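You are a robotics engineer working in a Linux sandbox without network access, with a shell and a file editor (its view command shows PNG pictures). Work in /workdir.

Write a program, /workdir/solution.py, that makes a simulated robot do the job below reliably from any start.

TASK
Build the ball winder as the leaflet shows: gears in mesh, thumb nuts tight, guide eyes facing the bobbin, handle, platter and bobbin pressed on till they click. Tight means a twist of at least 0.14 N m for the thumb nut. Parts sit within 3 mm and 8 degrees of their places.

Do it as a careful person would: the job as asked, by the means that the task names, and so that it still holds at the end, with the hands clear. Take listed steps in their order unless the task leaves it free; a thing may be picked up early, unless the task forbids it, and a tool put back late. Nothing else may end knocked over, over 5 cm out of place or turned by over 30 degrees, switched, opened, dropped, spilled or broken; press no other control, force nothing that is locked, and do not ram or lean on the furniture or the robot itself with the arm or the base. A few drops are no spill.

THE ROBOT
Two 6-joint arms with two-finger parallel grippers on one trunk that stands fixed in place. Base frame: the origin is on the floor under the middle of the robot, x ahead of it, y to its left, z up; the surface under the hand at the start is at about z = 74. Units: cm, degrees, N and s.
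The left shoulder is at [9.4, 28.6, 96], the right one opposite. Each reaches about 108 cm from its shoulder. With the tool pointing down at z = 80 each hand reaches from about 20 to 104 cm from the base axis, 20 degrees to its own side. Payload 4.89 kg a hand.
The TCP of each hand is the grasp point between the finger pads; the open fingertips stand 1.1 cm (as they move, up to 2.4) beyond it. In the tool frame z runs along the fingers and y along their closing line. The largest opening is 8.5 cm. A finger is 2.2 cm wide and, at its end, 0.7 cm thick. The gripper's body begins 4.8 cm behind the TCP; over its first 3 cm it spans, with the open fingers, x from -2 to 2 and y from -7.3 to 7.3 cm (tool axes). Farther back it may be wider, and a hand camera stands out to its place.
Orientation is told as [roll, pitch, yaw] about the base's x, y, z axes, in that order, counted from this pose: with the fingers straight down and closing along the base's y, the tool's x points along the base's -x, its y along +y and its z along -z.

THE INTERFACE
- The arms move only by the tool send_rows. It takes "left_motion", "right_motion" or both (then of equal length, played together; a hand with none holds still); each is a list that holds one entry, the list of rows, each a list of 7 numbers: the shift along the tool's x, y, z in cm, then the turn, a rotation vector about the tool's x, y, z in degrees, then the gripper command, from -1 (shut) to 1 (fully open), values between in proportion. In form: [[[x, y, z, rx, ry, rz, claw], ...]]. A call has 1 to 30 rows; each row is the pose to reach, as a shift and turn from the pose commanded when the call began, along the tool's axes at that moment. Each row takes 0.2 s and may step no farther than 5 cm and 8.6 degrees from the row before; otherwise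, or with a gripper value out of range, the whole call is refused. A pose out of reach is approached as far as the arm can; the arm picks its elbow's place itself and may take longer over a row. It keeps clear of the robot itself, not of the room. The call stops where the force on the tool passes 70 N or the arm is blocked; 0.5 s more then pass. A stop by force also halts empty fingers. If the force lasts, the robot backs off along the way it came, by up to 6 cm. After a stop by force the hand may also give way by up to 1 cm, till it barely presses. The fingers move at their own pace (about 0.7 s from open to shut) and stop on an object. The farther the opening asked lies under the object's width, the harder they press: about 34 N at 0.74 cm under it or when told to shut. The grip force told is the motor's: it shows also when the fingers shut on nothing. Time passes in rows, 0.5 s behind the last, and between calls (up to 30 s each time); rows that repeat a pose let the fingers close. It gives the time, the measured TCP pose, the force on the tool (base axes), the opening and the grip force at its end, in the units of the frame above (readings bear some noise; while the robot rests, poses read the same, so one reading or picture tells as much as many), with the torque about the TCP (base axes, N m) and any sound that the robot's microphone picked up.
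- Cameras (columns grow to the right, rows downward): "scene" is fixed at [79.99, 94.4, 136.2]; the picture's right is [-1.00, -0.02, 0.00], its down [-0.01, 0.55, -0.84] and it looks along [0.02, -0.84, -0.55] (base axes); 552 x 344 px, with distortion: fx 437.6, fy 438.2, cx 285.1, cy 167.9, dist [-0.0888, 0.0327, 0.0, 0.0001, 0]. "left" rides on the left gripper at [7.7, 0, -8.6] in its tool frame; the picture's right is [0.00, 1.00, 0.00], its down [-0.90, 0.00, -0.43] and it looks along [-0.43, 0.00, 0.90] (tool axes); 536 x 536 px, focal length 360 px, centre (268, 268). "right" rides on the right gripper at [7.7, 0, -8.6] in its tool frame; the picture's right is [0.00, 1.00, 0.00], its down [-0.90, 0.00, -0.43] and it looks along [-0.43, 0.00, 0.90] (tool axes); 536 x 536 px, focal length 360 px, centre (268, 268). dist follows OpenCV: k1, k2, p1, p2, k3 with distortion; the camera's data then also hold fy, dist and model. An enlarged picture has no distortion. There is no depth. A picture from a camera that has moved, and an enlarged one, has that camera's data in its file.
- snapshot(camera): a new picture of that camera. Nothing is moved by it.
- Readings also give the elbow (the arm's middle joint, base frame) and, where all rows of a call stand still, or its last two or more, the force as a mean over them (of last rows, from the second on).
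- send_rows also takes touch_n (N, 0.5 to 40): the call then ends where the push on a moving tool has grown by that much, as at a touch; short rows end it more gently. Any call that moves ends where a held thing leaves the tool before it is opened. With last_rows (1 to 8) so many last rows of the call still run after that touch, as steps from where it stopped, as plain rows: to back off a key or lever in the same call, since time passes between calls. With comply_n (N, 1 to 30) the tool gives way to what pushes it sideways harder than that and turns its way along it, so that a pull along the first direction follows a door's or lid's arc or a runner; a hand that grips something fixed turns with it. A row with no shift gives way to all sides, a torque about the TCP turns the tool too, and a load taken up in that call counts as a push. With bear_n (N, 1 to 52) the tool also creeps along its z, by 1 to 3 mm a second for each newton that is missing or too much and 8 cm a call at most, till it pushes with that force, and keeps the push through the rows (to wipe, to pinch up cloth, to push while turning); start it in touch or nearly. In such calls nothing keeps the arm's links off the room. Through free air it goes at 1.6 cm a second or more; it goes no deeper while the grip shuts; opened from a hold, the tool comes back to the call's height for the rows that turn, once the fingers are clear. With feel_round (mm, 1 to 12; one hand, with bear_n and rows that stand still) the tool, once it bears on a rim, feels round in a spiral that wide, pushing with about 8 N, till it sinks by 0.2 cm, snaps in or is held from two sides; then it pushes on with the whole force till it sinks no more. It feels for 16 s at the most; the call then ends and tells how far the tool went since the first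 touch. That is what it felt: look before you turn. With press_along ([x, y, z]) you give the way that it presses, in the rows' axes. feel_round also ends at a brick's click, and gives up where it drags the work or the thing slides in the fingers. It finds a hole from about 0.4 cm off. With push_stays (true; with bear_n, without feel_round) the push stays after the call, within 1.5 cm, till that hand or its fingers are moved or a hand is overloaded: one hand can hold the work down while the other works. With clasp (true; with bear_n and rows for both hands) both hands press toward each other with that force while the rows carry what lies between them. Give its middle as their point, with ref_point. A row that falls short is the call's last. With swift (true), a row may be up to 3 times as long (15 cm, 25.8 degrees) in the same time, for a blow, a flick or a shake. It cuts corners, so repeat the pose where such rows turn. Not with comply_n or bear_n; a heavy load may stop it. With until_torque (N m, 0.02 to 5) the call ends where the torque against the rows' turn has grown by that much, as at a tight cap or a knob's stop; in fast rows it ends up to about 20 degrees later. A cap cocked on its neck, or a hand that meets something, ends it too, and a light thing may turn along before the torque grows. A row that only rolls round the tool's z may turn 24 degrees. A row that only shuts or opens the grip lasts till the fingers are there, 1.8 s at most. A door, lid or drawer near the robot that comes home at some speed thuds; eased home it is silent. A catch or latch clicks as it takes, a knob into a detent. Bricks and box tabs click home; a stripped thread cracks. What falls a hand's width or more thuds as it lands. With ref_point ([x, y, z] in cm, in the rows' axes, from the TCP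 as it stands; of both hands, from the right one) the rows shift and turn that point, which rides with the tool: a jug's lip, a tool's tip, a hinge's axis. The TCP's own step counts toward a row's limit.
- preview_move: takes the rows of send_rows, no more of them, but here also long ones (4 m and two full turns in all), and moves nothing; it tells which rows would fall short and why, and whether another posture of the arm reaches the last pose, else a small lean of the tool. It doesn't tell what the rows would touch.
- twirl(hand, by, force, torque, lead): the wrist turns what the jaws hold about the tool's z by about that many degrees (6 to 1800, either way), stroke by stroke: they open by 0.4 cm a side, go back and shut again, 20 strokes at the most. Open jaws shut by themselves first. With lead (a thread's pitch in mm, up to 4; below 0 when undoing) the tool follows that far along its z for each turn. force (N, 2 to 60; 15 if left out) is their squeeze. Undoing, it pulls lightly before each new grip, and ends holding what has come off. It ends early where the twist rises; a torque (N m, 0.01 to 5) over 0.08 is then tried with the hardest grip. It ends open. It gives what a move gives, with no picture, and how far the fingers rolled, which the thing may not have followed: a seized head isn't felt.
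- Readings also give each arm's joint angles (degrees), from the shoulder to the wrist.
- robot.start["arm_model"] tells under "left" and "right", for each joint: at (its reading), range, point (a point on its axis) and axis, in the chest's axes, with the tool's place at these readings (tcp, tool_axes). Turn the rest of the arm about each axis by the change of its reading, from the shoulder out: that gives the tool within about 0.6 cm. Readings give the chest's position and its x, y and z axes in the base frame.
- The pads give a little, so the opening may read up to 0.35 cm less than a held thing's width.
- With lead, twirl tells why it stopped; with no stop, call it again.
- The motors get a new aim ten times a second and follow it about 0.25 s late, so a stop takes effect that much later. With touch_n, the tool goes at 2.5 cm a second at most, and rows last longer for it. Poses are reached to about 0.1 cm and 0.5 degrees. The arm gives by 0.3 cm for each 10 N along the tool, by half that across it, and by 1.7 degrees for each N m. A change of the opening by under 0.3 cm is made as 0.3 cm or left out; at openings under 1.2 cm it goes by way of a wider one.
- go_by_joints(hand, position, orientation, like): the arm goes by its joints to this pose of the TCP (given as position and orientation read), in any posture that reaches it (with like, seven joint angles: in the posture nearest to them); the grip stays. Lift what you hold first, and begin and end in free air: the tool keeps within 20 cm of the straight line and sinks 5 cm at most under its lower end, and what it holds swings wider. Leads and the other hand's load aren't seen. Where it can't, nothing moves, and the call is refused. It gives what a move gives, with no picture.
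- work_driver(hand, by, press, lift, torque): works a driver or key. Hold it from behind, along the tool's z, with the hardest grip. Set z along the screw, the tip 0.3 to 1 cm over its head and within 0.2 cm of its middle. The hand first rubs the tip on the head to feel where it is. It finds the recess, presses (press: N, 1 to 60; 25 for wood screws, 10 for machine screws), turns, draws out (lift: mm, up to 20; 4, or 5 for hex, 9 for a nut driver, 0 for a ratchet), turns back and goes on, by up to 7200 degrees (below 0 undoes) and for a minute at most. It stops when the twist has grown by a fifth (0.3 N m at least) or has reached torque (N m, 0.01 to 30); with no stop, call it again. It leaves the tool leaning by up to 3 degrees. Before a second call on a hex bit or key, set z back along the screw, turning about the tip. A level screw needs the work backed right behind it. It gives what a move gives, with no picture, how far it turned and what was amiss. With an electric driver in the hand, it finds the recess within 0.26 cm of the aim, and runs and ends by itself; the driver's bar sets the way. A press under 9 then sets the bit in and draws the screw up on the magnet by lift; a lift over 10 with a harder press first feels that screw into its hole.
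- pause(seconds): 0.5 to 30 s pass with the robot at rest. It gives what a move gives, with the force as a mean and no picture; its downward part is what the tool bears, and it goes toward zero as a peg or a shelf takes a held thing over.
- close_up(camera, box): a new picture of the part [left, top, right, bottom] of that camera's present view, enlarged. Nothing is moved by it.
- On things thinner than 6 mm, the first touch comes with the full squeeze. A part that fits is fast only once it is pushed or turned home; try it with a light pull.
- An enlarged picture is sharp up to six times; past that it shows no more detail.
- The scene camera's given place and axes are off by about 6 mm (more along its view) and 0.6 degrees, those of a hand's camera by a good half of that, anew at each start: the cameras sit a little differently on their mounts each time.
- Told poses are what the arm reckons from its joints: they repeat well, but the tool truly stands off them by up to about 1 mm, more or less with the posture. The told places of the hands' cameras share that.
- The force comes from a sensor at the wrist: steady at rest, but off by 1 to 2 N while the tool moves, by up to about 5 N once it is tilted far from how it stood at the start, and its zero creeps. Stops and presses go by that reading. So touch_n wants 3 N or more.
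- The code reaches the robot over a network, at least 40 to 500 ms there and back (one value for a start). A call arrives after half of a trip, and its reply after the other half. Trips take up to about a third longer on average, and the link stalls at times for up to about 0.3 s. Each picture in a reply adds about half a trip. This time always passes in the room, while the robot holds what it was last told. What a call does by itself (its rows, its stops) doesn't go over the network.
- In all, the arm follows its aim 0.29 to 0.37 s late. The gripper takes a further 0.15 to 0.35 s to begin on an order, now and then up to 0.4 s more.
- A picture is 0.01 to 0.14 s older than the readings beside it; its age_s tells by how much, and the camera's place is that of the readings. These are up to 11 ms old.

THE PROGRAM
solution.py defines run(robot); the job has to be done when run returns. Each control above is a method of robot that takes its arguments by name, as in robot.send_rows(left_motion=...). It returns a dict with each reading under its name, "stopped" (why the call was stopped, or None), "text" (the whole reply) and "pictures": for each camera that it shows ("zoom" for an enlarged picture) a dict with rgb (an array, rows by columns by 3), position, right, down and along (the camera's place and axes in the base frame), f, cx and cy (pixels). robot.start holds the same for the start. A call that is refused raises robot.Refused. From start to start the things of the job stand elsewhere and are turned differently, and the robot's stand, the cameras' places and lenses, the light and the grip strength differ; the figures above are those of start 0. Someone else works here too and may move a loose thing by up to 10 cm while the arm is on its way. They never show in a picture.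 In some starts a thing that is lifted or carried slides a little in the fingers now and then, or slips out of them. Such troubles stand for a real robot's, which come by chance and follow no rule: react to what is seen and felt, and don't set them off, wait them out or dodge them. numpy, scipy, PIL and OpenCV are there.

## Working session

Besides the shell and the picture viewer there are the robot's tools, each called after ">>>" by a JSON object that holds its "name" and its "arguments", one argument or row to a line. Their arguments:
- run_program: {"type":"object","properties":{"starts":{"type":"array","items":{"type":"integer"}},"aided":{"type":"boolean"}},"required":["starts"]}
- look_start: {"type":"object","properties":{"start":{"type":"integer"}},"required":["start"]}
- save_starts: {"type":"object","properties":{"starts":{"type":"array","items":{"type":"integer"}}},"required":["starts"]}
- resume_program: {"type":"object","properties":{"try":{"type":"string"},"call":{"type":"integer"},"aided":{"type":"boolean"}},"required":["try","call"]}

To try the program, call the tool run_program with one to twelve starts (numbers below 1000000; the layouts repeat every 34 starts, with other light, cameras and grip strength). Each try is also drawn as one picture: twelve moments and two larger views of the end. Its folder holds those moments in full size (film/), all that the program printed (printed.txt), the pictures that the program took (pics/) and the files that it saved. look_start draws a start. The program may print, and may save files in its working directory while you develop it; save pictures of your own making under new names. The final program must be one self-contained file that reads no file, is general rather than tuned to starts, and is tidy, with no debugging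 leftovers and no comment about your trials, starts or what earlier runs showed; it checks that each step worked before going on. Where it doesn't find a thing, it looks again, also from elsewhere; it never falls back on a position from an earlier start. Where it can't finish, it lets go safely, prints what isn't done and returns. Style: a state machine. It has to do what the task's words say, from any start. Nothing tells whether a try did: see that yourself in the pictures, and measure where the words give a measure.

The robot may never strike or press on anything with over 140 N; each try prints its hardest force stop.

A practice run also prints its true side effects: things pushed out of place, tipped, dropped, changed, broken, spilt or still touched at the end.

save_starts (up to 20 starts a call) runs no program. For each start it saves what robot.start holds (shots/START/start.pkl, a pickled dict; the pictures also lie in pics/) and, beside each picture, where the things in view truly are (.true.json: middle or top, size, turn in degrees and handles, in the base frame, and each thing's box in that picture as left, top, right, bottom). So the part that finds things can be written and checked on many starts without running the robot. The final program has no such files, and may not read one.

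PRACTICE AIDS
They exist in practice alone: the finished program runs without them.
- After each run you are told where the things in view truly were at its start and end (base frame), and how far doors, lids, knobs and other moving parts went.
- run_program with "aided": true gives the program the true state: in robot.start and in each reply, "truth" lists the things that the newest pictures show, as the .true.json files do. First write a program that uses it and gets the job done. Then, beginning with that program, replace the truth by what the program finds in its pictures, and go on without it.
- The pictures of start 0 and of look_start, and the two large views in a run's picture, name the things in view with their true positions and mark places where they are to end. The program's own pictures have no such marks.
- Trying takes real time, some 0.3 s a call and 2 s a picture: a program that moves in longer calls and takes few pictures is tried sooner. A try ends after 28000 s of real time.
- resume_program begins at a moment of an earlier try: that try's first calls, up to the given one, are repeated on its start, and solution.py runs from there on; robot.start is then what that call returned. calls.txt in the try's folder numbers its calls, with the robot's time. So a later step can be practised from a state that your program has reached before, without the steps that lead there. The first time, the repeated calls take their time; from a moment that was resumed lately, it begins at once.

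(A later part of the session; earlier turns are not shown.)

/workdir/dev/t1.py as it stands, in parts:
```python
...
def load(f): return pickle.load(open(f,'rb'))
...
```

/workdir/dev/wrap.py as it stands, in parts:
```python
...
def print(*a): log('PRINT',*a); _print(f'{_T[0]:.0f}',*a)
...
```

>>> {"name": "run_program", "arguments": {
  "starts": [0,3,5,11]
}}

```text
start 0: the program ran to its end; ended at 945 s after 392 calls; force stops 0; side effects: none; picture: runs/009_start0/film.png
truly, at the start (base frame, cm): winder base middle [84.2, 11.9, 78.0], turned -135.0 degrees; thrust collar middle [83.5, 31.0, 75.0], turned -135.0 degrees; thrust collar middle [79.3, 26.8, 75.0], turned -135.0 degrees; thrust collar middle [75.0, 22.5, 75.0], turned -135.0 degrees; crank gear middle [105.4, 27.5, 75.8], turned -135.0 degrees; idler gear middle [94.1, 36.0, 75.7], turned -135.0 degrees; spindle pinion middle [101.9, 42.3, 77.2], turned -135.0 degrees; short yarn guide middle [68.3, -8.2, 79.1], turned -135.0 degrees; tall yarn guide middle [63.4, -13.2, 81.1], turned -135.0 degrees; thumb nut middle [70.1, 17.6, 75.3], turned -135.0 degrees; thumb nut middle [65.5, 13.0, 75.3], turned -135.0 degrees; crank handle middle [113.2, 36.7, 77.3], turned -135.0 degrees; bobbin platter middle [59.1, 3.1, 76.0], turned -135.0 degrees; winder bobbin middle [51.7, -5.0, 78.7], turned -135.0 degrees; guide block middle [65.8, -10.7, 75.6], turned -135.0 degrees
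truly, at the end (base frame, cm): winder base middle [98.9, 14.7, 77.9], turned 133.0 degrees; crank gear middle [104.3, 9.0, 79.2], turned 127.0 degrees; idler gear middle [99.1, 14.5, 79.2], turned 153.0 degrees; spindle pinion middle [96.0, 17.8, 80.7], turned 124.0 degrees; short yarn guide middle [68.3, -8.2, 79.1], turned -135.0 degrees; tall yarn guide middle [63.4, -13.2, 81.1], turned -135.0 degrees; thumb nut middle [104.3, 9.0, 81.0], turned 144.0 degrees; thumb nut middle [99.1, 14.5, 81.0], turned 141.0 degrees; crank handle middle [106.3, 6.3, 81.7], turned 137.0 degrees; bobbin platter middle [96.0, 17.8, 83.8], turned 117.0 degrees; winder bobbin middle [51.7, -5.0, 78.7], turned -135.0 degrees
634 INSPECT (bobbin platter): the arm fell short of its goal (None)
683 INSPECT (crank handle): the arm fell short of its goal (None)
694 INSPECT (crank handle): it is not on its seat
712 CARRY (crank handle): the base is not where it was
717 RECOVER (crank handle): it slipped out of the fingers
762 CARRY (crank handle): the base is not where it was
767 RECOVER (crank handle): it slipped out of the fingers
833 SEARCH (crank handle): it is not in sight
886 SEARCH (crank handle): it is not in sight
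917 SEARCH (crank handle): the camera cannot be brought there
933 APPROACH (crank handle): it lies where the fingers cannot take it
939 APPROACH (crank handle): it lies where the fingers cannot take it
939 APPROACH (crank handle): it lies where the fingers cannot take it
939 APPROACH (crank handle): it lies where the fingers cannot take it
945 Not done: the crank handle on the crank pin.
945 Not done: the winder bobbin on the platter.
945 Not done: the tall yarn guide on its socket.
945 Not done: the short yarn guide on its socket.
cpu 44

start 3: the program ran to its end; ended at 248 s after 142 calls; force stops 0; side effects: bw crank is still touched; picture: runs/009_start3/film.png
truly, at the start (base frame, cm): winder base middle [82.6, 10.4, 78.0], turned -135.0 degrees; thrust collar middle [82.0, 29.5, 75.0], turned -135.0 degrees; thrust collar middle [77.8, 25.2, 75.0], turned -135.0 degrees; thrust collar middle [73.5, 21.0, 75.0], turned -135.0 degrees; crank gear middle [103.9, 25.8, 75.8], turned -135.0 degrees; idler gear middle [92.6, 34.4, 75.7], turned -135.0 degrees; spindle pinion middle [100.4, 40.7, 77.2], turned -135.0 degrees; short yarn guide middle [66.7, -9.7, 79.1], turned -135.0 degrees; tall yarn guide middle [61.7, -14.7, 81.1], turned -135.0 degrees; thumb nut middle [68.5, 16.1, 75.3], turned -135.0 degrees; thumb nut middle [63.9, 11.5, 75.3], turned -135.0 degrees; crank handle middle [111.7, 35.0, 77.3], turned -135.0 degrees; bobbin platter middle [57.5, 1.6, 76.0], turned -135.0 degrees; winder bobbin middle [50.1, -6.5, 78.7], turned -135.0 degrees; guide block middle [64.2, -12.2, 75.6], turned -135.0 degrees; grey project board middle [80.5, 12.5, 74.3], turned -135.0 degrees
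truly, at the end (base frame, cm): winder base middle [82.6, 10.4, 78.0], turned -135.0 degrees; crank gear middle [88.2, 15.9, 83.6], turned -139.0 degrees; idler gear middle [82.8, 10.5, 79.3], turned -126.0 degrees; spindle pinion middle [79.6, 7.3, 80.8], turned -135.0 degrees; short yarn guide middle [66.7, -9.7, 79.1], turned -135.0 degrees; tall yarn guide middle [61.7, -14.7, 81.1], turned -135.0 degrees; thumb nut middle [68.5, 16.1, 75.3], turned -135.0 degrees; thumb nut middle [63.9, 11.5, 75.3], turned -135.0 degrees; crank handle middle [111.7, 35.0, 77.3], turned -135.0 degrees; bobbin platter middle [57.5, 1.6, 76.0], turned -135.0 degrees; winder bobbin middle [50.1, -6.5, 78.7], turned -135.0 degrees; grey project board middle [80.5, 12.5, 74.3], turned -135.0 degrees; winder leaflet middle [107.3, -5.5, 87.3], turned -138.0 degrees; guide block middle [64.2, -12.2, 75.6], turned -135.0 degrees
181 CARRY (idler gear): it slipped out of the fingers
247 Traceback (most recent call last):
  File "solution.py", line 1737, in run
    try: _hook(); Builder(_Proxy(robot)).run()
                  ~~~~~~~~~~~~~~~~~~~~~~~~~~^^
  File "solution.py", line 1405, in run
    state = getattr(self, state.name.lower())()
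  File "solution.py", line 1704, in new
    _B[0]=s; log(f'#{len(_REC)-1}',name.upper(),s.kind.name if s.todo else '');return old(s)
                                                                                      ~~~^^^
  File "solution.py", line 1535, in carry
    held = self.scout.held_part()
  File "solution.py", line 1725, in _held_part
    _FITS.clear();h=s.arm.held;r=_hp(s);log('   held',_held(h),'->',_held(r),'e%.2f/%.2f'%(_FITS[0].edges,max(f.edges for f in _FITS)));return r
                                 ~~~^^^
  File "solution.py", line 1365, in held_part
    slides = box((0, -0.5, 0.5), [0], (0, -0.6, -1.2), [0], (0, -12, 12, -26, 26), [0])
TypeError: box() takes 3 positional arguments but 6 were given

cpu 18

start 5: the program ran to its end; ended at 813 s after 327 calls; force stops 0; side effects: bw tall is still touched; picture: runs/009_start5/film.png
truly, at the start (base frame, cm): winder base middle [80.9, 7.9, 78.0], turned -135.0 degrees; thrust collar middle [80.2, 27.0, 75.0], turned -135.0 degrees; thrust collar middle [76.0, 22.8, 75.0], turned -135.0 degrees; thrust collar middle [71.7, 18.5, 75.0], turned -135.0 degrees; crank gear middle [102.1, 23.3, 75.8], turned -135.0 degrees; idler gear middle [90.9, 31.9, 75.7], turned -135.0 degrees; spindle pinion middle [98.7, 38.2, 77.2], turned -135.0 degrees; short yarn guide middle [64.8, -12.2, 79.1], turned -135.0 degrees; tall yarn guide middle [59.9, -17.1, 81.1], turned -135.0 degrees; thumb nut middle [66.7, 13.6, 75.3], turned -135.0 degrees; thumb nut middle [62.1, 9.0, 75.3], turned -135.0 degrees; crank handle middle [110.0, 32.5, 77.3], turned -135.0 degrees; bobbin platter middle [55.7, -0.8, 76.0], turned -135.0 degrees; winder bobbin middle [48.2, -8.9, 78.7],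 turned -135.0 degrees; guide block middle [62.4, -14.6, 75.6], turned -135.0 degrees; grey project board middle [78.7, 10.0, 74.3], turned -135.0 degrees
truly, at the end (base frame, cm): winder base middle [80.8, 7.9, 78.0], turned -135.0 degrees; crank gear middle [86.3, 13.4, 79.4], turned -136.0 degrees; idler gear middle [81.0, 8.1, 79.3], turned -126.0 degrees; spindle pinion middle [77.8, 4.9, 80.8], turned -134.0 degrees; short yarn guide middle [64.8, -12.2, 79.1], turned -135.0 degrees; tall yarn guide middle [74.9, -2.8, 85.0], turned -136.0 degrees; thumb nut middle [86.4, 13.4, 81.2], turned -126.0 degrees; thumb nut middle [81.0, 8.1, 81.2], turned -129.0 degrees; crank handle middle [88.7, 15.7, 81.9], turned -132.0 degrees; bobbin platter middle [77.8, 4.9, 83.9], turned -139.0 degrees; winder bobbin middle [77.8, 4.9, 87.0], turned -135.0 degrees; grey project board middle [78.7, 10.0, 74.3], turned -135.0 degrees; guide block middle [62.4, -14.6, 75.6], turned -135.0 degrees; winder leaflet middle [106.8, -9.9, 87.3], turned -127.0 degrees
672 INSPECT (bobbin platter): the arm fell short of its goal (None)
701 INSPECT (crank handle): the arm fell short of its goal (None)
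732 INSPECT (winder bobbin): the arm fell short of its goal (None)
746 GRASP (tall yarn guide): it is no longer where it was
776 GRASP (tall yarn guide): it is no longer where it was
813 Traceback (most recent call last):
  File "solution.py", line 1737, in run
    try: _hook(); Builder(_Proxy(robot)).run()
                  ~~~~~~~~~~~~~~~~~~~~~~~~~~^^
  File "solution.py", line 1405, in run
    state = getattr(self, state.name.lower())()
  File "solution.py", line 1704, in new
    _B[0]=s; log(f'#{len(_REC)-1}',name.upper(),s.kind.name if s.todo else '');return old(s)
                                                                                      ~~~^^^
  File "solution.py", line 1535, in carry
    held = self.scout.held_part()
  File "solution.py", line 1725, in _held_part
    _FITS.clear();h=s.arm.held;r=_hp(s);log('   held',_held(h),'->',_held(r),'e%.2f/%.2f'%(_FITS[0].edges,max(f.edges for f in _FITS)));return r
                                 ~~~^^^
  File "solution.py", line 1365, in held_part
    slides = box((0, -0.5, 0.5), [0], (0, -0.6, -1.2), [0], (0, -12, 12, -26, 26), [0])
TypeError: box() takes 3 positional arguments but 6 were given

cpu 36

start 11: the program ran to its end; ended at 1080 s after 437 calls; force stops 0; side effects: bw handle is still touched; picture: runs/009_start11/film.png
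truly, at the start (base frame, cm): winder base middle [84.0, 11.8, 78.0], turned -135.0 degrees; thrust collar middle [83.2, 30.9, 75.0], turned -135.0 degrees; thrust collar middle [79.0, 26.6, 75.0], turned -135.0 degrees; thrust collar middle [74.8, 22.3, 75.0], turned -135.0 degrees; crank gear middle [105.1, 27.5, 75.8], turned -135.0 degrees; idler gear middle [93.7, 35.9, 75.7], turned -135.0 degrees; spindle pinion middle [101.5, 42.3, 77.2], turned -135.0 degrees; short yarn guide middle [68.3, -8.5, 79.1], turned -135.0 degrees; tall yarn guide middle [63.4, -13.5, 81.1], turned -135.0 degrees; thumb nut middle [69.8, 17.3, 75.3], turned -135.0 degrees; thumb nut middle [65.3, 12.7, 75.3], turned -135.0 degrees; crank handle middle [112.8, 36.8, 77.3], turned -135.0 degrees; bobbin platter middle [59.0, 2.8, 76.0], turned -135.0 degrees; winder bobbin middle [51.6, -5.4, 78.7], turned -135.0 degrees; guide block middle [65.8, -11.0, 75.6], turned -135.0 degrees; grey project board middle [81.9, 13.9, 74.3], turned -135.0 degrees
truly, at the end (base frame, cm): winder base middle [85.2, 25.3, 79.7], turned 134.0 degrees; thrust collar middle [82.3, 28.4, 79.0], turned 138.0 degrees; crank gear middle [90.4, 19.8, 82.2], turned 115.0 degrees; idler gear middle [85.2, 25.3, 81.1], turned -180.0 degrees; spindle pinion middle [82.0, 28.7, 81.9], turned 22.0 degrees; short yarn guide middle [68.3, -8.4, 79.1], turned -135.0 degrees; tall yarn guide middle [63.4, -13.4, 81.1], turned -135.0 degrees; thumb nut middle [85.1, 25.4, 82.9], turned 137.0 degrees; thumb nut middle [90.3, 20.0, 83.9], turned 136.0 degrees; crank handle middle [91.6, 17.0, 85.1], turned 119.0 degrees; winder bobbin middle [51.9, -5.2, 78.7], turned -138.0 degrees; grey project board middle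 [82.0, 13.9, 74.3], turned -135.0 degrees; winder leaflet middle [101.4, -14.6, 87.3], turned -137.0 degrees; guide block middle [65.8, -10.9, 75.6], turned -135.0 degrees
154 CARRY (spindle pinion): it slipped out of the fingers
189 CARRY (spindle pinion): the arm has no free way there
284 GRASP (thumb nut): it is no longer where it was
732 INSPECT (bobbin platter): the arm fell short of its goal (None)
785 INSPECT (crank handle): the arm fell short of its goal (None)
799 INSPECT (crank handle): it is not on its seat
819 CARRY (crank handle): the base is not where it was
826 RECOVER (crank handle): it slipped out of the fingers
878 CARRY (crank handle): the base is not where it was
882 RECOVER (crank handle): it slipped out of the fingers
934 CARRY (crank handle): the base is not where it was
942 RECOVER (crank handle): it slipped out of the fingers
1008 CARRY (crank handle): the base is not where it was
1012 RECOVER (crank handle): the arm fell short of its goal (None)
1014 RECOVER (crank handle): it slipped out of the fingers
1078 Traceback (most recent call last):
  File "solution.py", line 1737, in run
    try: _hook(); Builder(_Proxy(robot)).run()
                  ~~~~~~~~~~~~~~~~~~~~~~~~~~^^
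  File "solution.py", line 1405, in run
    state = getattr(self, state.name.lower())()
  File "solution.py", line 1704, in new
    _B[0]=s; log(f'#{len(_REC)-1}',name.upper(),s.kind.name if s.todo else '');return old(s)
                                                                                      ~~~^^^
  File "solution.py", line 1535, in carry
    held = self.scout.held_part()
  File "solution.py", line 1725, in _held_part
    _FITS.clear();h=s.arm.held;r=_hp(s);log('   held',_held(h),'->',_held(r),'e%.2f/%.2f'%(_FITS[0].edges,max(f.edges for f in _FITS)));return r
                                 ~~~^^^
  File "solution.py", line 1365, in held_part
    slides = box((0, -0.5, 0.5), [0], (0, -0.6, -1.2), [0], (0, -12, 12, -26, 26), [0])
TypeError: box() takes 3 positional arguments but 6 were given

cpu 52
```

```bash
cd /workdir; cut -c1-210 runs/009_start5/log.txt | grep -v -E "RELEASE|GRASP |CARRY |INSERT |PRESS |INSPECT |gears \[\]" | awk 'NR<45 || NR>135'
```

```text
   0.0 #0 FIND_BASE thrust collar
   3.6 #1 CALIBRATE thrust collar
  17.8    cal [ 0.28 -0.42  0.55] [-0.04  0.17 -0.18] [80.85  7.93 74.6 ] 44.74 misfit 0.09 [1. 1. 1. 1. 1.]
  17.8 #11 SEARCH thrust collar
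  31.5    tint [0.99 1.   1.01]
  31.5    seen project board [-0.02 -3.01  0.  ] h179.2 l0.0 e0.39 f0.00
  31.5    seen guide block [28.47  2.66  0.  ] h177.3 l0.0 e0.00 f0.81
  31.5    seen crank gear [-26.02   4.07   0.  ] h0.0 l0.0 e0.78 f0.84
  31.5    seen winder bobbin [ 34.99 -11.01  -0.  ] h105.5 l0.0 e0.99 f0.92
  31.5    seen spindle pinion [-34.02  -8.97   0.  ] h150.3 l0.0 e0.80 f0.85
  31.5    seen idler gear [-24.    -9.96   0.  ] h140.0 l0.0 e0.71 f0.86
  31.5    seen thrust collar [ -7.01 -14.01  -0.  ] h124.8 l0.0 e0.64 f0.78
  31.5    seen bobbin platter [ 23.99 -11.51   0.  ] h136.5 l0.0 e0.98 f0.77
  31.5    seen tall yarn guide [32.48  2.93  0.4 ] h-177.7 l0.0 e0.85 f0.70
  31.5    seen short yarn guide [25.49  2.95  0.4 ] h-179.3 l0.0 e0.78 f0.60
  31.5    seen crank handle [-38.     2.96  -0.  ] h136.4 l0.0 e0.91 f0.74
  31.5    seen thumb nut [  6.01 -14.     0.  ] h139.9 l0.0 e0.70 f0.73
  31.5    seen thumb nut [ 12.49 -14.01   0.  ] h132.9 l0.0 e0.72 f0.67
  31.5 #19 APPROACH thrust collar
  41.1    follow thrust collar [ -7.02 -13.96  -0.  ] h127.3 l0.0 e0.80 f0.85 goal [76.01 22.78 77.18] y-5.3 t0.0
  44.2    felt False off goal [-0.   -0.01 -0.04] [76.01 22.78 77.18] y-5.3 t0.0
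  44.2    follow thrust collar [ -7.06 -13.93  -0.  ] h127.7 l0.0 e0.94 f0.91 goal [76.06 22.78 77.18] y-5.3 t0.0
  49.4    base winder base [ 0. -0.  0.] h0.0 l0.0 e1.00 f0.94 shift 0.01
  49.4    held [-0.05  0.    2.54] slant -0.1 spin -177.6 -> [0.03 0.   2.47] slant -0.3 spin -177.6 e1.00/1.00
  55.4      #32 send_rows {'touch_n': 4.0} [86.45, 13.42, 79.93] F [-0.4, 0.5, 1.4] w 2.07 ['stopped in row 21 TOUCH']
  55.4    felt True off goal [ 0.03 -0.01  0.06] [86.45 13.42 79.93] y-0.3 t-0.2
  57.1      #33 send_rows {'bear_n': 4.0} [86.45, 13.42, 79.93] F [-0.3, 0.5, 2.9] w 2.07 []
  57.1    pressed [ 0.03 -0.01  0.06]
  62.5    base winder base [ 0.02 -0.02 -0.  ] h0.0 l0.0 e0.99 f0.97 shift 0.03
  62.5    sits True thrust collar [-7.82 -0.02  2.85] h1.4 l0.1 e0.87 f0.86 [-0.   -0.02  0.05]
  62.5 #38 APPROACH thrust collar
  62.5 #38 SEARCH thrust collar
  73.3    tint [0.99 1.   1.01]
  73.3    seen project board [-0.02 -3.01  0.  ] h179.2 l0.0 e0.39 f0.00
  73.3    seen guide block [28.47  2.66  0.  ] h177.3 l0.0 e0.00 f0.82
  73.3    seen crank gear [-26.01   4.07  -0.  ] h0.0 l0.0 e0.83 f0.85
  73.3    seen winder bobbin [ 34.97 -11.02  -0.  ] h103.7 l0.0 e0.91 f0.92
  73.3    seen spindle pinion [-34.02  -8.98  -0.  ] h149.8 l0.0 e0.79 f0.85
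  73.3    seen idler gear [-24.01  -9.96   0.  ] h140.1 l0.0 e0.76 f0.86
  73.3    seen bobbin platter [ 23.98 -11.49   0.  ] h137.3 l0.0 e0.95 f0.77
  73.3    seen tall yarn guide [32.47  2.97  0.4 ] h-177.3 l0.0 e0.89 f0.70
  73.3    seen short yarn guide [25.48  3.    0.4 ] h175.9 l0.0 e0.78 f0.60
  73.3    seen crank handle [-38.06   3.07  -0.  ] h139.1 l0.0 e0.83 f0.74
  73.3    seen thumb nut [  5.99 -13.98   0.  ] h134.0 l0.0 e0.69 f0.71
 277.8      #182 send_rows {'bear_n': 4.0} [86.33, 13.31, 83.92] F [-2.8, -1.6, 4.5] w 2.61 []
 344.7      #185 twirl {'by': 1800, 'force': 20, 'torque': 0.2, 'lead': 1.25} [86.34, 13.43, 82.88] F [-0.1, -0.5, -0.3] w 3.82 ['fingers rolled: 960.0']
 409.8      #187 twirl {'by': 1800, 'force': 20, 'torque': 0.2, 'lead': 1.25} [86.38, 13.46, 83.21] F [-0.1, -0.3, 0.4] w 3.86 ['fingers rolled: 900.0']
 446.8      #189 twirl {'by': 1800, 'force': 20, 'torque': 0.2, 'lead': 1.25} [86.34, 13.42, 83.42] F [0.4, -0.2, 0.0] w 3.94 ['fingers rolled: 206.0', 'stopped: the twist at the wrist rose to the torque asked 
 450.9    base winder base [ 0. -0.  0.] h0.1 l0.0 e1.00 f0.95 shift 0.04
 450.9    gears [1.5, 10.3, 0.3]
 450.9    sits True thumb nut [-7.81  0.    5.92] h0.5 l0.1 e0.88 f0.84 [0.01 0.   0.05]
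 450.9 #194 APPROACH thumb nut
 455.3    follow thumb nut [ 12.45 -13.95   0.  ] h133.0 l0.0 e0.78 f0.69 goal [62.19  9.07 77.35] y-5.3 t0.0
 458.6    felt False off goal [ 0.02  0.03 -0.03] [62.19  9.07 77.35] y-5.3 t0.0
 458.6    follow thumb nut [ 12.46 -13.93   0.  ] h129.7 l0.0 e0.89 f0.76 goal [62.2   9.05 77.35] y-5.3 t0.0
 465.5    base winder base [-0.03 -0.04 -0.  ] h0.1 l0.0 e1.00 f0.95 shift 0.08
 465.5    held [-0.02 -0.    2.71] slant 0.1 spin -179.5 -> [-0.02  0.    2.71] slant 0.6 spin -179.5 e0.97/0.97
 468.4      #208 send_rows {'touch_n': 4.0} [81.08, 8.09, 83.91] F [0.8, -0.3, 0.5] w 2.54 ['stopped in row 5 TOUCH']
 468.4    felt True off goal [ 0.03 -0.02  0.73] [81.08  8.09 83.91] y-0.5 t0.5
 468.4 #208 SCREW thumb nut
 472.5      #209 send_rows {'bear_n': 4.0} [81.01, 8.03, 83.88] F [-2.1, -3.0, 4.6] w 2.54 []
 540.7      #212 twirl {'by': 1800, 'force': 20, 'torque': 0.2, 'lead': 1.25} [80.91, 8.06, 82.98] F [0.0, 0.1, -0.4] w 3.78 ['fingers rolled: 980.0']
 606.3      #214 twirl {'by': 1800, 'force': 20, 'torque': 0.2, 'lead': 1.25} [81.0, 8.08, 83.14] F [0.4, -0.2, -0.1] w 3.78 ['fingers rolled: 900.0']
 642.6      #216 twirl {'by': 1800, 'force': 20, 'torque': 0.2, 'lead': 1.25} [80.99, 8.1, 83.44] F [0.6, -0.8, 0.0] w 3.78 ['fingers rolled: 181.0', 'stopped: the twist at the wrist rose to the torque asked fo
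 648.1    base winder base [ 0.03 -0.    0.  ] h0.1 l0.0 e1.00 f0.94 shift 0.06
 648.1    gears [1.6, 11.1, 0.4]
 648.1    sits True thumb nut [-0.22  0.    5.93] h-2.0 l0.0 e0.93 f0.78 [0.04 0.   0.06]
 648.1 #221 APPROACH bobbin platter
 651.8    follow bobbin platter [ 23.97 -11.47   0.  ] h134.8 l0.0 e0.67 f0.89 goal [55.75 -0.8  77.7 ] y-25.3 t0.0
 655.5    felt False off goal [ 0.03  0.03 -0.01] [55.75 -0.8  77.7 ] y-25.3 t0.0
 655.5    follow bobbin platter [ 24.   -11.43   0.  ] h134.9 l0.0 e0.72 f0.84 goal [55.76 -0.85 77.7 ] y-25.3 t0.0
 661.5    base winder base [ 0.02 -0.03  0.  ] h0.1 l0.0 e1.00 f0.97 shift 0.06
 661.5    held [-0.01 -0.    3.11] slant -0.1 spin 155.1 -> [0.05 0.   2.96] slant 0.7 spin 155.1 e0.87/0.87
 664.9      #233 send_rows {'touch_n': 4.0} [77.86, 4.83, 85.64] F [-0.4, -0.2, 0.5] w 2.61 ['stopped in row 7 TOUCH']
 664.9    felt True off goal [-0.01 -0.03  0.28] [77.86  4.83 85.64] y-30.3 t0.5
 668.0      #234 send_rows {'bear_n': 26.0} [77.9, 4.79, 85.45] F [-6.7, 2.6, 25.4] w 2.57 ['heard: snap']
 668.0    pressed [ 0.03 -0.07  0.09]
 671.6 #236 RECOVER bobbin platter
 674.2    base winder base [-0.01 -0.06 -0.  ] h0.1 l0.0 e1.00 f0.98 shift 0.09
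 674.2    gears [2.8, 9.8, 0.4]
 674.2    sits True bobbin platter [ 4.31 -0.07  7.88] h-0.2 l0.2 e0.93 f0.92 [ 0.01 -0.07  0.08]
 674.2 #240 APPROACH crank handle
 678.4    follow crank handle [-38.03   3.09  -0.  ] h135.5 l0.0 e0.99 f0.89 goal [108.93  32.6   79.93] y-5.3 t-35.0
 682.3    felt False off goal [-0.03 -0.02  0.08] [108.93  32.6   79.93] y-5.3 t-35.0
 682.3    follow crank handle [-38.06   3.11  -0.  ] h134.6 l0.0 e1.00 f0.79 goal [108.97  32.6   79.93] y-5.3 t-35.0
 690.7    base winder base [0.01 0.   0.  ] h0.2 l0.0 e1.00 f0.90 shift 0.06
 690.7    held [2.22 0.   5.04] slant -35.1 spin 174.5 -> [2.27 0.   4.99] slant -35.8 spin 174.4 e1.00/1.00
 694.7      #254 send_rows {'touch_n': 4.0} [87.71, 15.81, 84.66] F [0.3, -2.1, 0.4] w 1.76 ['stopped in row 11 TOUCH']
 694.7    felt True off goal [-0.02 -0.03  0.09] [87.71 15.81 84.66] y-0.5 t-35.7
 697.8      #255 send_rows {'bear_n': 26.0} [87.81, 15.79, 84.39] F [-1.0, -1.7, 26.2] w 1.76 ['heard: snap']
 697.8    pressed [ 0.08 -0.05 -0.18]
 701.4 #257 RECOVER crank handle
 704.9    base winder base [-0.   -0.02  0.  ] h0.1 l0.0 e1.00 f0.96 shift 0.05
 704.9    gears [2.8, 9.8, 0.4]
 704.9    sits True crank handle [-11.13   0.07   4.57] h1.5 l0.2 e1.00 f0.83 [ 0.1   0.09 -0.03]
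 704.9 #261 APPROACH winder bobbin
 709.1    follow winder bobbin [ 34.99 -10.96  -0.  ] h126.5 l0.0 e0.99 f0.96 goal [48.28 -8.92 81.23] y-45.3 t0.0
 713.6    felt False off goal [0.02 0.01 0.  ] [48.28 -8.92 81.23] y-45.3 t0.0
 713.6    follow winder bobbin [ 34.98 -10.92   0.  ] h126.3 l0.0 e0.93 f0.95 goal [48.32 -8.94 81.23] y-45.3 t0.0
 720.6    base winder base [-0.02 -0.03 -0.  ] h0.1 l0.0 e1.00 f0.97 shift 0.06
 720.6    held [-0.05 -0.    6.65] slant 0.1 spin 143.6 -> [-0.01  0.    6.6 ] slant -0.5 spin 143.6 e1.00/1.00
 725.3      #273 send_rows {'touch_n': 4.0} [77.76, 4.91, 89.69] F [0.6, -0.3, 0.5] w 3.43 ['stopped in row 14 TOUCH']
 725.3    felt True off goal [ 0.01 -0.04  0.39] [77.76  4.91 89.69] y-45.3 t-0.6
 728.4      #274 send_rows {'bear_n': 26.0} [77.87, 4.78, 89.52] F [-0.7, -0.3, 24.9] w 3.47 ['heard: snap']
 728.4    pressed [ 0.12 -0.17  0.22]
 732.2 #276 RECOVER winder bobbin
 735.5    base winder base [-0.   -0.03 -0.  ] h0.1 l0.0 e1.00 f0.97 shift 0.07
 735.5    gears [2.8, 9.8, 0.4]
 735.5    sits True winder bobbin [ 4.3  -0.02  8.38] h4.6 l0.2 e1.00 f0.96 [ 0.   -0.02  0.28]
 735.5 #280 APPROACH tall yarn guide
 741.4    follow tall yarn guide [32.46  3.02  0.4 ] h178.4 l0.0 e0.70 f0.71 goal [ 59.92 -17.07  84.05] y43.1 t0.0
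 746.5    felt False off goal [ 0.03 -0.02 -0.07] [ 59.92 -17.07  84.05] y43.1 t0.0
 746.5    follow tall yarn guide [32.87  2.99  0.4 ] h-179.9 l0.0 e0.56 f0.82 goal [ 59.92 -17.07  84.05] y43.1 t0.0
 746.5 #286 RECOVER tall yarn guide
 752.0    base winder base [ 0.02 -0.03 -0.  ] h0.1 l0.0 e1.00 f0.96 shift 0.07
 752.0    gears [2.8, 9.8, 0.4]
 752.0 #289 APPROACH tall yarn guide
 752.0 #289 SEARCH tall yarn guide
 762.6    tint [0.99 1.   1.01]
 762.6    seen project board [-0.02 -3.01  0.  ] h179.2 l0.0 e0.39 f0.00
 762.6    seen guide block [28.47  2.66  0.  ] h177.3 l0.0 e0.00 f0.81
 762.6    seen tall yarn guide [32.48  2.93  0.4 ] h-179.0 l0.0 e0.80 f0.70
 762.6    seen short yarn guide [25.49  2.94  0.4 ] h176.9 l0.0 e0.79 f0.59
 762.6 #297 APPROACH tall yarn guide
 770.4    follow tall yarn guide [32.48  2.98  0.4 ] h-179.1 l0.0 e0.74 f0.70 goal [ 59.88 -17.05  84.05] y45.7 t0.0
 775.5    felt False off goal [ 0.02  0.04 -0.03] [ 59.88 -17.05  84.05] y45.7 t0.0
 775.5    follow tall yarn guide [32.95  2.99  0.4 ] h-178.9 l0.0 e0.60 f0.79 goal [ 59.88 -17.05  84.05] y45.7 t0.0
 775.5 #303 RECOVER tall yarn guide
 781.0    base winder base [ 0.02 -0.03 -0.  ] h0.1 l0.0 e1.00 f0.96 shift 0.07
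 781.0    gears [2.8, 9.8, 0.4]
 781.0 #306 APPROACH tall yarn guide
 781.0 #306 SEARCH tall yarn guide
 791.7    tint [0.99 1.   1.01]
 791.7    seen project board [-0.02 -3.01  0.  ] h179.2 l0.0 e0.39 f0.00
 791.7    seen guide block [28.47  2.66  0.  ] h177.3 l0.0 e0.00 f0.81
 791.7    seen tall yarn guide [32.5   2.97  0.4 ] h-178.7 l0.0 e0.85 f0.71
 791.7    seen short yarn guide [25.51  2.96  0.4 ] h175.9 l0.0 e0.75 f0.59
 791.7 #314 APPROACH tall yarn guide
 799.6    follow tall yarn guide [32.5   3.02  0.4 ] h-178.7 l0.0 e0.73 f0.72 goal [ 59.89 -17.09  84.05] y46.0 t0.0
 804.7    felt False off goal [ 0.06 -0.04  0.02] [ 59.89 -17.09  84.05] y46.0 t0.0
 804.7    follow tall yarn guide [32.92  3.01  0.4 ] h-179.1 l0.0 e0.65 f0.80 goal [ 59.59 -17.38  84.05] y45.7 t0.0
 812.9    base winder base [-0.02 -0.02  0.  ] h0.1 l0.0 e1.00 f0.95 shift 0.06
 812.9 PRINT Traceback (most recent call last):
  File "solution.py", line 1737, in run
    try: _hook(); Builder(_Proxy(robot)).run()
                  ~~~~~~~~~~~~~~~~~~~~~~~~~~^^
  File "solution.py", line 1405, in run
    state = getattr(self, state.name.lower())()
  File "solution.py", line 1704, in new
    _B[0]=s; log(f'#{len(_REC)-1}',name.upper(),s.kind.name if s.todo else '');return old(s)
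                                                                                      ~~~^^^
  File "solution.py", line 1535, in carry
    held = self.scout.held_part()
  File "solution.py", line 1725, in _held_part
    _FITS.clear();h=s.arm.held;r=_hp(s);log('   held',_held(h),'->',_held(r),'e%.2f/%.2f'%(_FITS[0].edges,max(f.edges for f in _FITS)));return r
                                 ~~~^^^
  File "solution.py", line 1365, in held_part
    slides = box((0, -0.5, 0.5), [0], (0, -0.6, -1.2), [0], (0, -12, 12, -26, 26), [0])
TypeError: box() takes 3 positional arguments but 6 were given
```

```bash
cd /workdir && ls runs/009_start5/pics | head -12; ls runs/009_start5/pics | wc -l; sed -n 1,6p runs/009_start5/calls.txt | cut -c1-200; python3 - <<'EOF'
import pickle
R=pickle.load(open('/workdir/runs/009_start5/rec.pkl','rb'))
for i in list(range(233,238))+list(range(254,258))+[33,34,35]:
    n,k,r=R[i];print(i,n,[round(x,2) for x in k['left_motion'][0][-1]] if 'left_motion' in k else '',r['left_position'],r['left_orientation'],r['left_wrist_force'],r['left_gripper_width'])
print(R[234][2]['text'])
print(R[3][0],R[3][2].keys())
EOF
grep -h -A3 -B3 "slipped" runs/009_start3/log.txt runs/009_start11/log.txt | cut -c1-260 | head -20; grep -h -E "sits.*handle|anyhow" runs/009_start*/log.txt | head -12
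```

```text
000_left.json
000_left.png
000_right.json
000_right.png
000_scene.json
000_scene.png
004_left.json
004_left.png
006_left.json
006_left.png
009_left.json
009_left.png
226
1 3.6 s send_rows
2 6.7 s send_rows
3 6.8 s snapshot
4 8.7 s send_rows
5 8.8 s snapshot
6 12.4 s send_rows
233 send_rows [-0.03, 0.01, 2.19, 0.0, 0.06, -0.01, -1.0] [77.86, 4.83, 85.64] [0.0, 0.5, -30.3] [-0.4, -0.2, 0.5] 2.61
234 send_rows [0.0, 0.0, 0.0, 0.0, 0.0, 0.0, -1.0] [77.9, 4.79, 85.45] [0.1, 0.3, -30.3] [-6.7, 2.6, 25.4] 2.57
235 send_rows [0.0, 0.0, 0.0, 0.0, 0.0, 0.0, -0.15] [77.89, 4.8, 85.47] [0.0, 0.3, -30.3] [-0.4, -0.4, -0.2] 3.63
236 send_rows [0.01, -0.0, -3.08, -0.0, 0.0, 0.0, -0.15] [77.91, 4.84, 87.12] [-0.3, 0.7, -30.3] [0.7, 0.6, -0.3] 3.63
237 send_rows [0.02, -0.01, -1.4, -0.3, 0.0, -0.0, -0.15] [77.91, 4.85, 88.56] [0.1, 1.0, -30.3] [0.4, 0.0, -0.5] 3.63
254 send_rows [1.51, -0.01, 2.12, -0.08, -0.01, -0.03, -1.0] [87.71, 15.81, 84.66] [-0.3, -35.7, -0.3] [0.3, -2.1, 0.4] 1.76
255 send_rows [0.0, 0.0, 0.0, 0.0, 0.0, 0.0, -1.0] [87.81, 15.79, 84.39] [-0.5, -37.2, 0.3] [-1.0, -1.7, 26.2] 1.76
256 send_rows [0.0, 0.0, 0.0, 0.0, 0.0, 0.0, -0.34] [87.82, 15.79, 84.44] [-0.6, -37.3, 0.3] [0.3, -1.3, -0.3] 2.81
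257 send_rows [-2.17, -0.01, -2.87, -0.13, 0.03, 0.07, -0.34] [87.79, 15.88, 86.3] [-0.1, -35.7, 0.1] [0.6, -1.4, -0.5] 2.81
33 send_rows [0.0, 0.0, 0.0, 0.0, 0.0, 0.0, -1.0] [86.45, 13.42, 79.93] [-0.1, -0.2, -0.3] [-0.3, 0.5, 2.9] 2.07
34 send_rows [0.0, 0.0, 0.0, 0.0, 0.0, 0.0, -0.26] [86.41, 13.44, 79.8] [-0.1, -0.2, -0.3] [0.2, 0.0, -0.1] 3.16
35 send_rows [-0.03, -0.01, -4.7, -0.03, 0.0, 0.0, -0.26] [86.46, 13.41, 84.48] [-0.1, -0.2, -0.3] [0.4, 0.2, -0.3] 3.16
t: 668.0
left_position: [77.9, 4.79, 85.45]
left_orientation: [0.1, 0.3, -30.3]
left_wrist_force: [-6.7, 2.6, 25.4]
left_mean force: [-5.45, 2.08, 21.74]
left_wrist_torque: [0.14, 0.17, -0.01]
left_gripper_width: 2.57
left_grasp_force: 45.2
left_joint angles: [17.8, 51.1, 0.0, 58.3, 109.1, 90.1, -12.5]
left_elbow: [37.32, 31.2, 122.71]
right_position: [41.92, -47.98, 108.02]
right_orientation: [0.1, 0.0, -0.1]
right_wrist_force: [1.1, 0.6, -1.1]
right_mean force: [1.26, 0.52, -1.15]
right_wrist_torque: [-0.07, 0.15, -0.03]
right_gripper_width: 8.5
right_grasp_force: 0.0
right_joint angles: [-31.0, -20.7, 0.0, 115.9, 95.1, 90.0, -30.9]
right_elbow: [-6.5, -33.7, 135.71]
left joints allow a turn about the tool's z of: [160.0, -180.0]
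chest position: [-0.07, 0.01, 95.99]
chest axes: [[1.0, 0.0, 0.0008], [0.0, 1.0, 0.0], [-0.0008, 0.0, 1.0]]
heard: snap
snapshot dict_keys(['stopped', 'text', 'taken', 'pictures'])
 175.1    follow idler gear [-24.08  -9.9    0.  ] h139.9 l0.0 e0.92 f0.95 goal [92.73 34.4  78.14] y4.9 t0.0
 178.8 #101 CARRY idler gear
 180.8      #102 send_rows {} [92.66, 34.4, 87.7] F [-0.5, 0.3, -0.2] w 0.0 ['heard: thud', 'stopped in row 6 (left hand): the held thing left the tool']
 180.8 PRINT CARRY (idler gear): it slipped out of the fingers
 180.8 #102 RECOVER idler gear
 183.6    base winder base [-0.01 -0.02 -0.  ] h-0.0 l0.0 e1.00 f0.94 shift 0.03
 183.6    gears [0.6]
--
 147.6    follow spindle pinion [-34.1   -8.97   0.  ] h120.0 l0.0 e0.96 f0.93 goal [101.24  42.39  78.95] y5.4 t-10.0
 150.1 #82 CARRY spindle pinion
 153.7      #84 send_rows {} [94.65, 31.8, 86.77] F [1.2, -0.7, 0.2] w 0.0 ['stopped in row 4 (left hand): the held thing left the tool']
 153.7 PRINT CARRY (spindle pinion): it slipped out of the fingers
 153.7 #84 RECOVER spindle pinion
 156.2    base winder base [-0.02  0.01 -0.  ] h-0.0 l0.0 e1.00 f0.96 shift 0.02
 156.2    gears []
--
 819.3 #283 RECOVER crank handle
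 824.2    base winder base [0.1  0.05 0.  ] h-0.3 l0.0 e0.16 f0.08 shift inf
 826.2      #287 send_rows {} [84.05, 18.92, 102.15] F [0.1, -1.5, 0.8] w 0.0 ['stopped in row 3 (left hand): the held thing left the tool']
 826.2 PRINT RECOVER (crank handle): it slipped out of the fingers
 686.6    sits False crank handle [-11.1    0.15   4.78] h-2.4 l2.0 e0.54 f0.85 [0.11 0.13 0.18]
 694.4    anyhow crank handle [-11.02   0.37   4.66] h140.6 l0.3 e0.95 f0.73
 694.4    sits False crank handle [-11.02   0.35   4.66] h140.6 l0.0 e0.95 f0.73 [0.2  0.33 0.06]
 747.7    anyhow crank handle [-9.83 -2.74  4.64] h131.1 l0.2 e0.97 f0.77
 799.9    anyhow crank handle [-12.28   4.8    0.13] h-71.2 l28.8 e0.39 f0.14
 810.9    anyhow crank handle [-16.23 -25.1    1.66] h-61.6 l103.2 e0.38 f-0.07
 821.9    anyhow crank handle [  7.61 -24.2   -3.65] h0.9 l38.4 e0.34 f0.15
 832.6    anyhow crank handle [-32.72 -24.05  -3.53] h0.8 l133.4 e0.36 f0.25
 862.0    anyhow crank handle [-12.34   1.89   5.49] h-110.3 l151.8 e0.33 f0.13
 873.2    anyhow crank handle [24.35  6.65 -2.3 ] h-108.8 l29.0 e0.41 f0.12
 885.5    anyhow crank handle [29.97  5.53 -2.48] h-60.1 l21.0 e0.28 f0.01
 917.0    anyhow crank handle [-12.37   4.84   0.09] h-72.5 l28.8 e0.37 f0.13
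```

```bash
cd /workdir && ls runs/009_start11/film; grep -n -A22 "APPROACH crank handle" runs/009_start0/log.txt | head -26 | cut -c1-200;  grep -n -A22 "APPROACH crank handle" runs/009_start11/log.txt | head -24 | cut -c1-200 | grep -E "held|send_rows|felt|pressed|sits"
```

```text
00_0s.png
01_28s.png
02_71s.png
03_97s.png
04_124s.png
05_181s.png
06_228s.png
07_317s.png
08_507s.png
09_735s.png
10_1015s.png
11_1080s.png
201: 637.2 #206 APPROACH crank handle
202- 641.4    follow crank handle [-38.     3.13  -0.  ] h154.7 l0.0 e1.00 f0.91 goal [111.92  36.81  79.82] y-4.9 t-45.0
203- 645.6    felt False off goal [-0.02 -0.03  0.04] [111.92  36.81  79.82] y-4.9 t-45.0
204- 645.6 #210 GRASP crank handle
205- 645.6    follow crank handle [-38.06   3.18  -0.  ] h153.5 l0.0 e0.93 f0.91 goal [112.    36.81  79.82] y-4.9 t-45.0
206- 648.7 #213 CARRY crank handle
207- 654.4    base winder base [0.01 0.01 0.  ] h0.3 l0.0 e1.00 f0.91 shift 0.11
208- 654.4    held [2.73 0.   4.66] slant -45.2 spin 148.4 -> [2.78 0.   4.52] slant -45.9 spin 148.1 e1.00/1.00
209- 654.4 #218 INSERT crank handle
210- 657.7      #220 send_rows {'touch_n': 4.0} [90.81, 19.83, 85.48] F [-3.2, -1.1, -1.9] w 1.76 ['stopped in row 6 TOUCH']
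211- 657.7    felt True off goal [-0.08 -0.07  1.12] [90.81 19.83 85.48] y0.3 t-45.8
212- 675.9      #221 send_rows {'bear_n': 8.0, 'feel_round': 5} [91.07, 19.57, 84.34] F [1.8, 5.2, 5.9] w 1.76 ['the left tool went since the first touch: [0.24, -0.28, -0.14]']
213- 675.9    pressed [ 0.18 -0.33 -0.02]
214- 675.9 #221 PRESS crank handle
215- 679.0      #222 send_rows {'bear_n': 26.0} [91.11, 19.52, 84.15] F [1.8, 5.4, 25.3] w 1.73 ['heard: snap']
216- 679.0    pressed [ 0.22 -0.38 -0.21]
217- 679.0 #222 RELEASE crank handle
218- 681.5 #223 INSPECT crank handle
219- 682.8 PRINT INSPECT (crank handle): the arm fell short of its goal (None)
220- 682.8 #224 RECOVER crank handle
221- 682.8 #224 INSPECT crank handle
222- 686.6    base winder base [ 0.03 -0.03  0.  ] h0.1 l0.0 e1.00 f0.87 shift 0.08
223- 686.6    gears [3.7, 10.7, -0.4]
--
231: 698.7 #236 APPROACH crank handle
232- 702.0    follow crank handle [-11.06   0.38   4.66] h140.5 l0.0 e0.97 f0.72 goal [92.33 19.53 84.42] y5.1 t0.0
252- 744.8    felt False off goal [-0.03 -0.01 -0.01] [111.51  36.96  79.87] y-4.6 t-45.0
257- 754.7    held [2.73 0.   4.69] slant -45.0 spin -164.5 -> [2.82 0.   4.52] slant -46.0 spin -164.3 e1.00/1.00
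259- 759.1      #257 send_rows {'touch_n': 4.0} [90.62, 19.74, 85.58] F [1.6, -2.2, -0.6] w 1.76 ['stopped in row 6 TOUCH']
260- 759.1    felt True off goal [-0.01 -0.07  1.15] [90.62 19.74 85.58] y0.3 t-46.0
261- 777.4      #258 send_rows {'bear_n': 8.0, 'feel_round': 5} [90.34, 19.93, 84.34] F [4.6, 1.4, 8.3] w 1.76 ['the left tool went since the first touch: [-0.25, 0.18, -0.14]']
262- 777.4    pressed [-0.29  0.12 -0.09]
264- 780.7      #259 send_rows {'bear_n': 26.0} [90.3, 19.9, 84.17] F [5.1, 2.4, 24.7] w 1.76 ['heard: snap']
265- 780.7    pressed [-0.33  0.09 -0.26]
```

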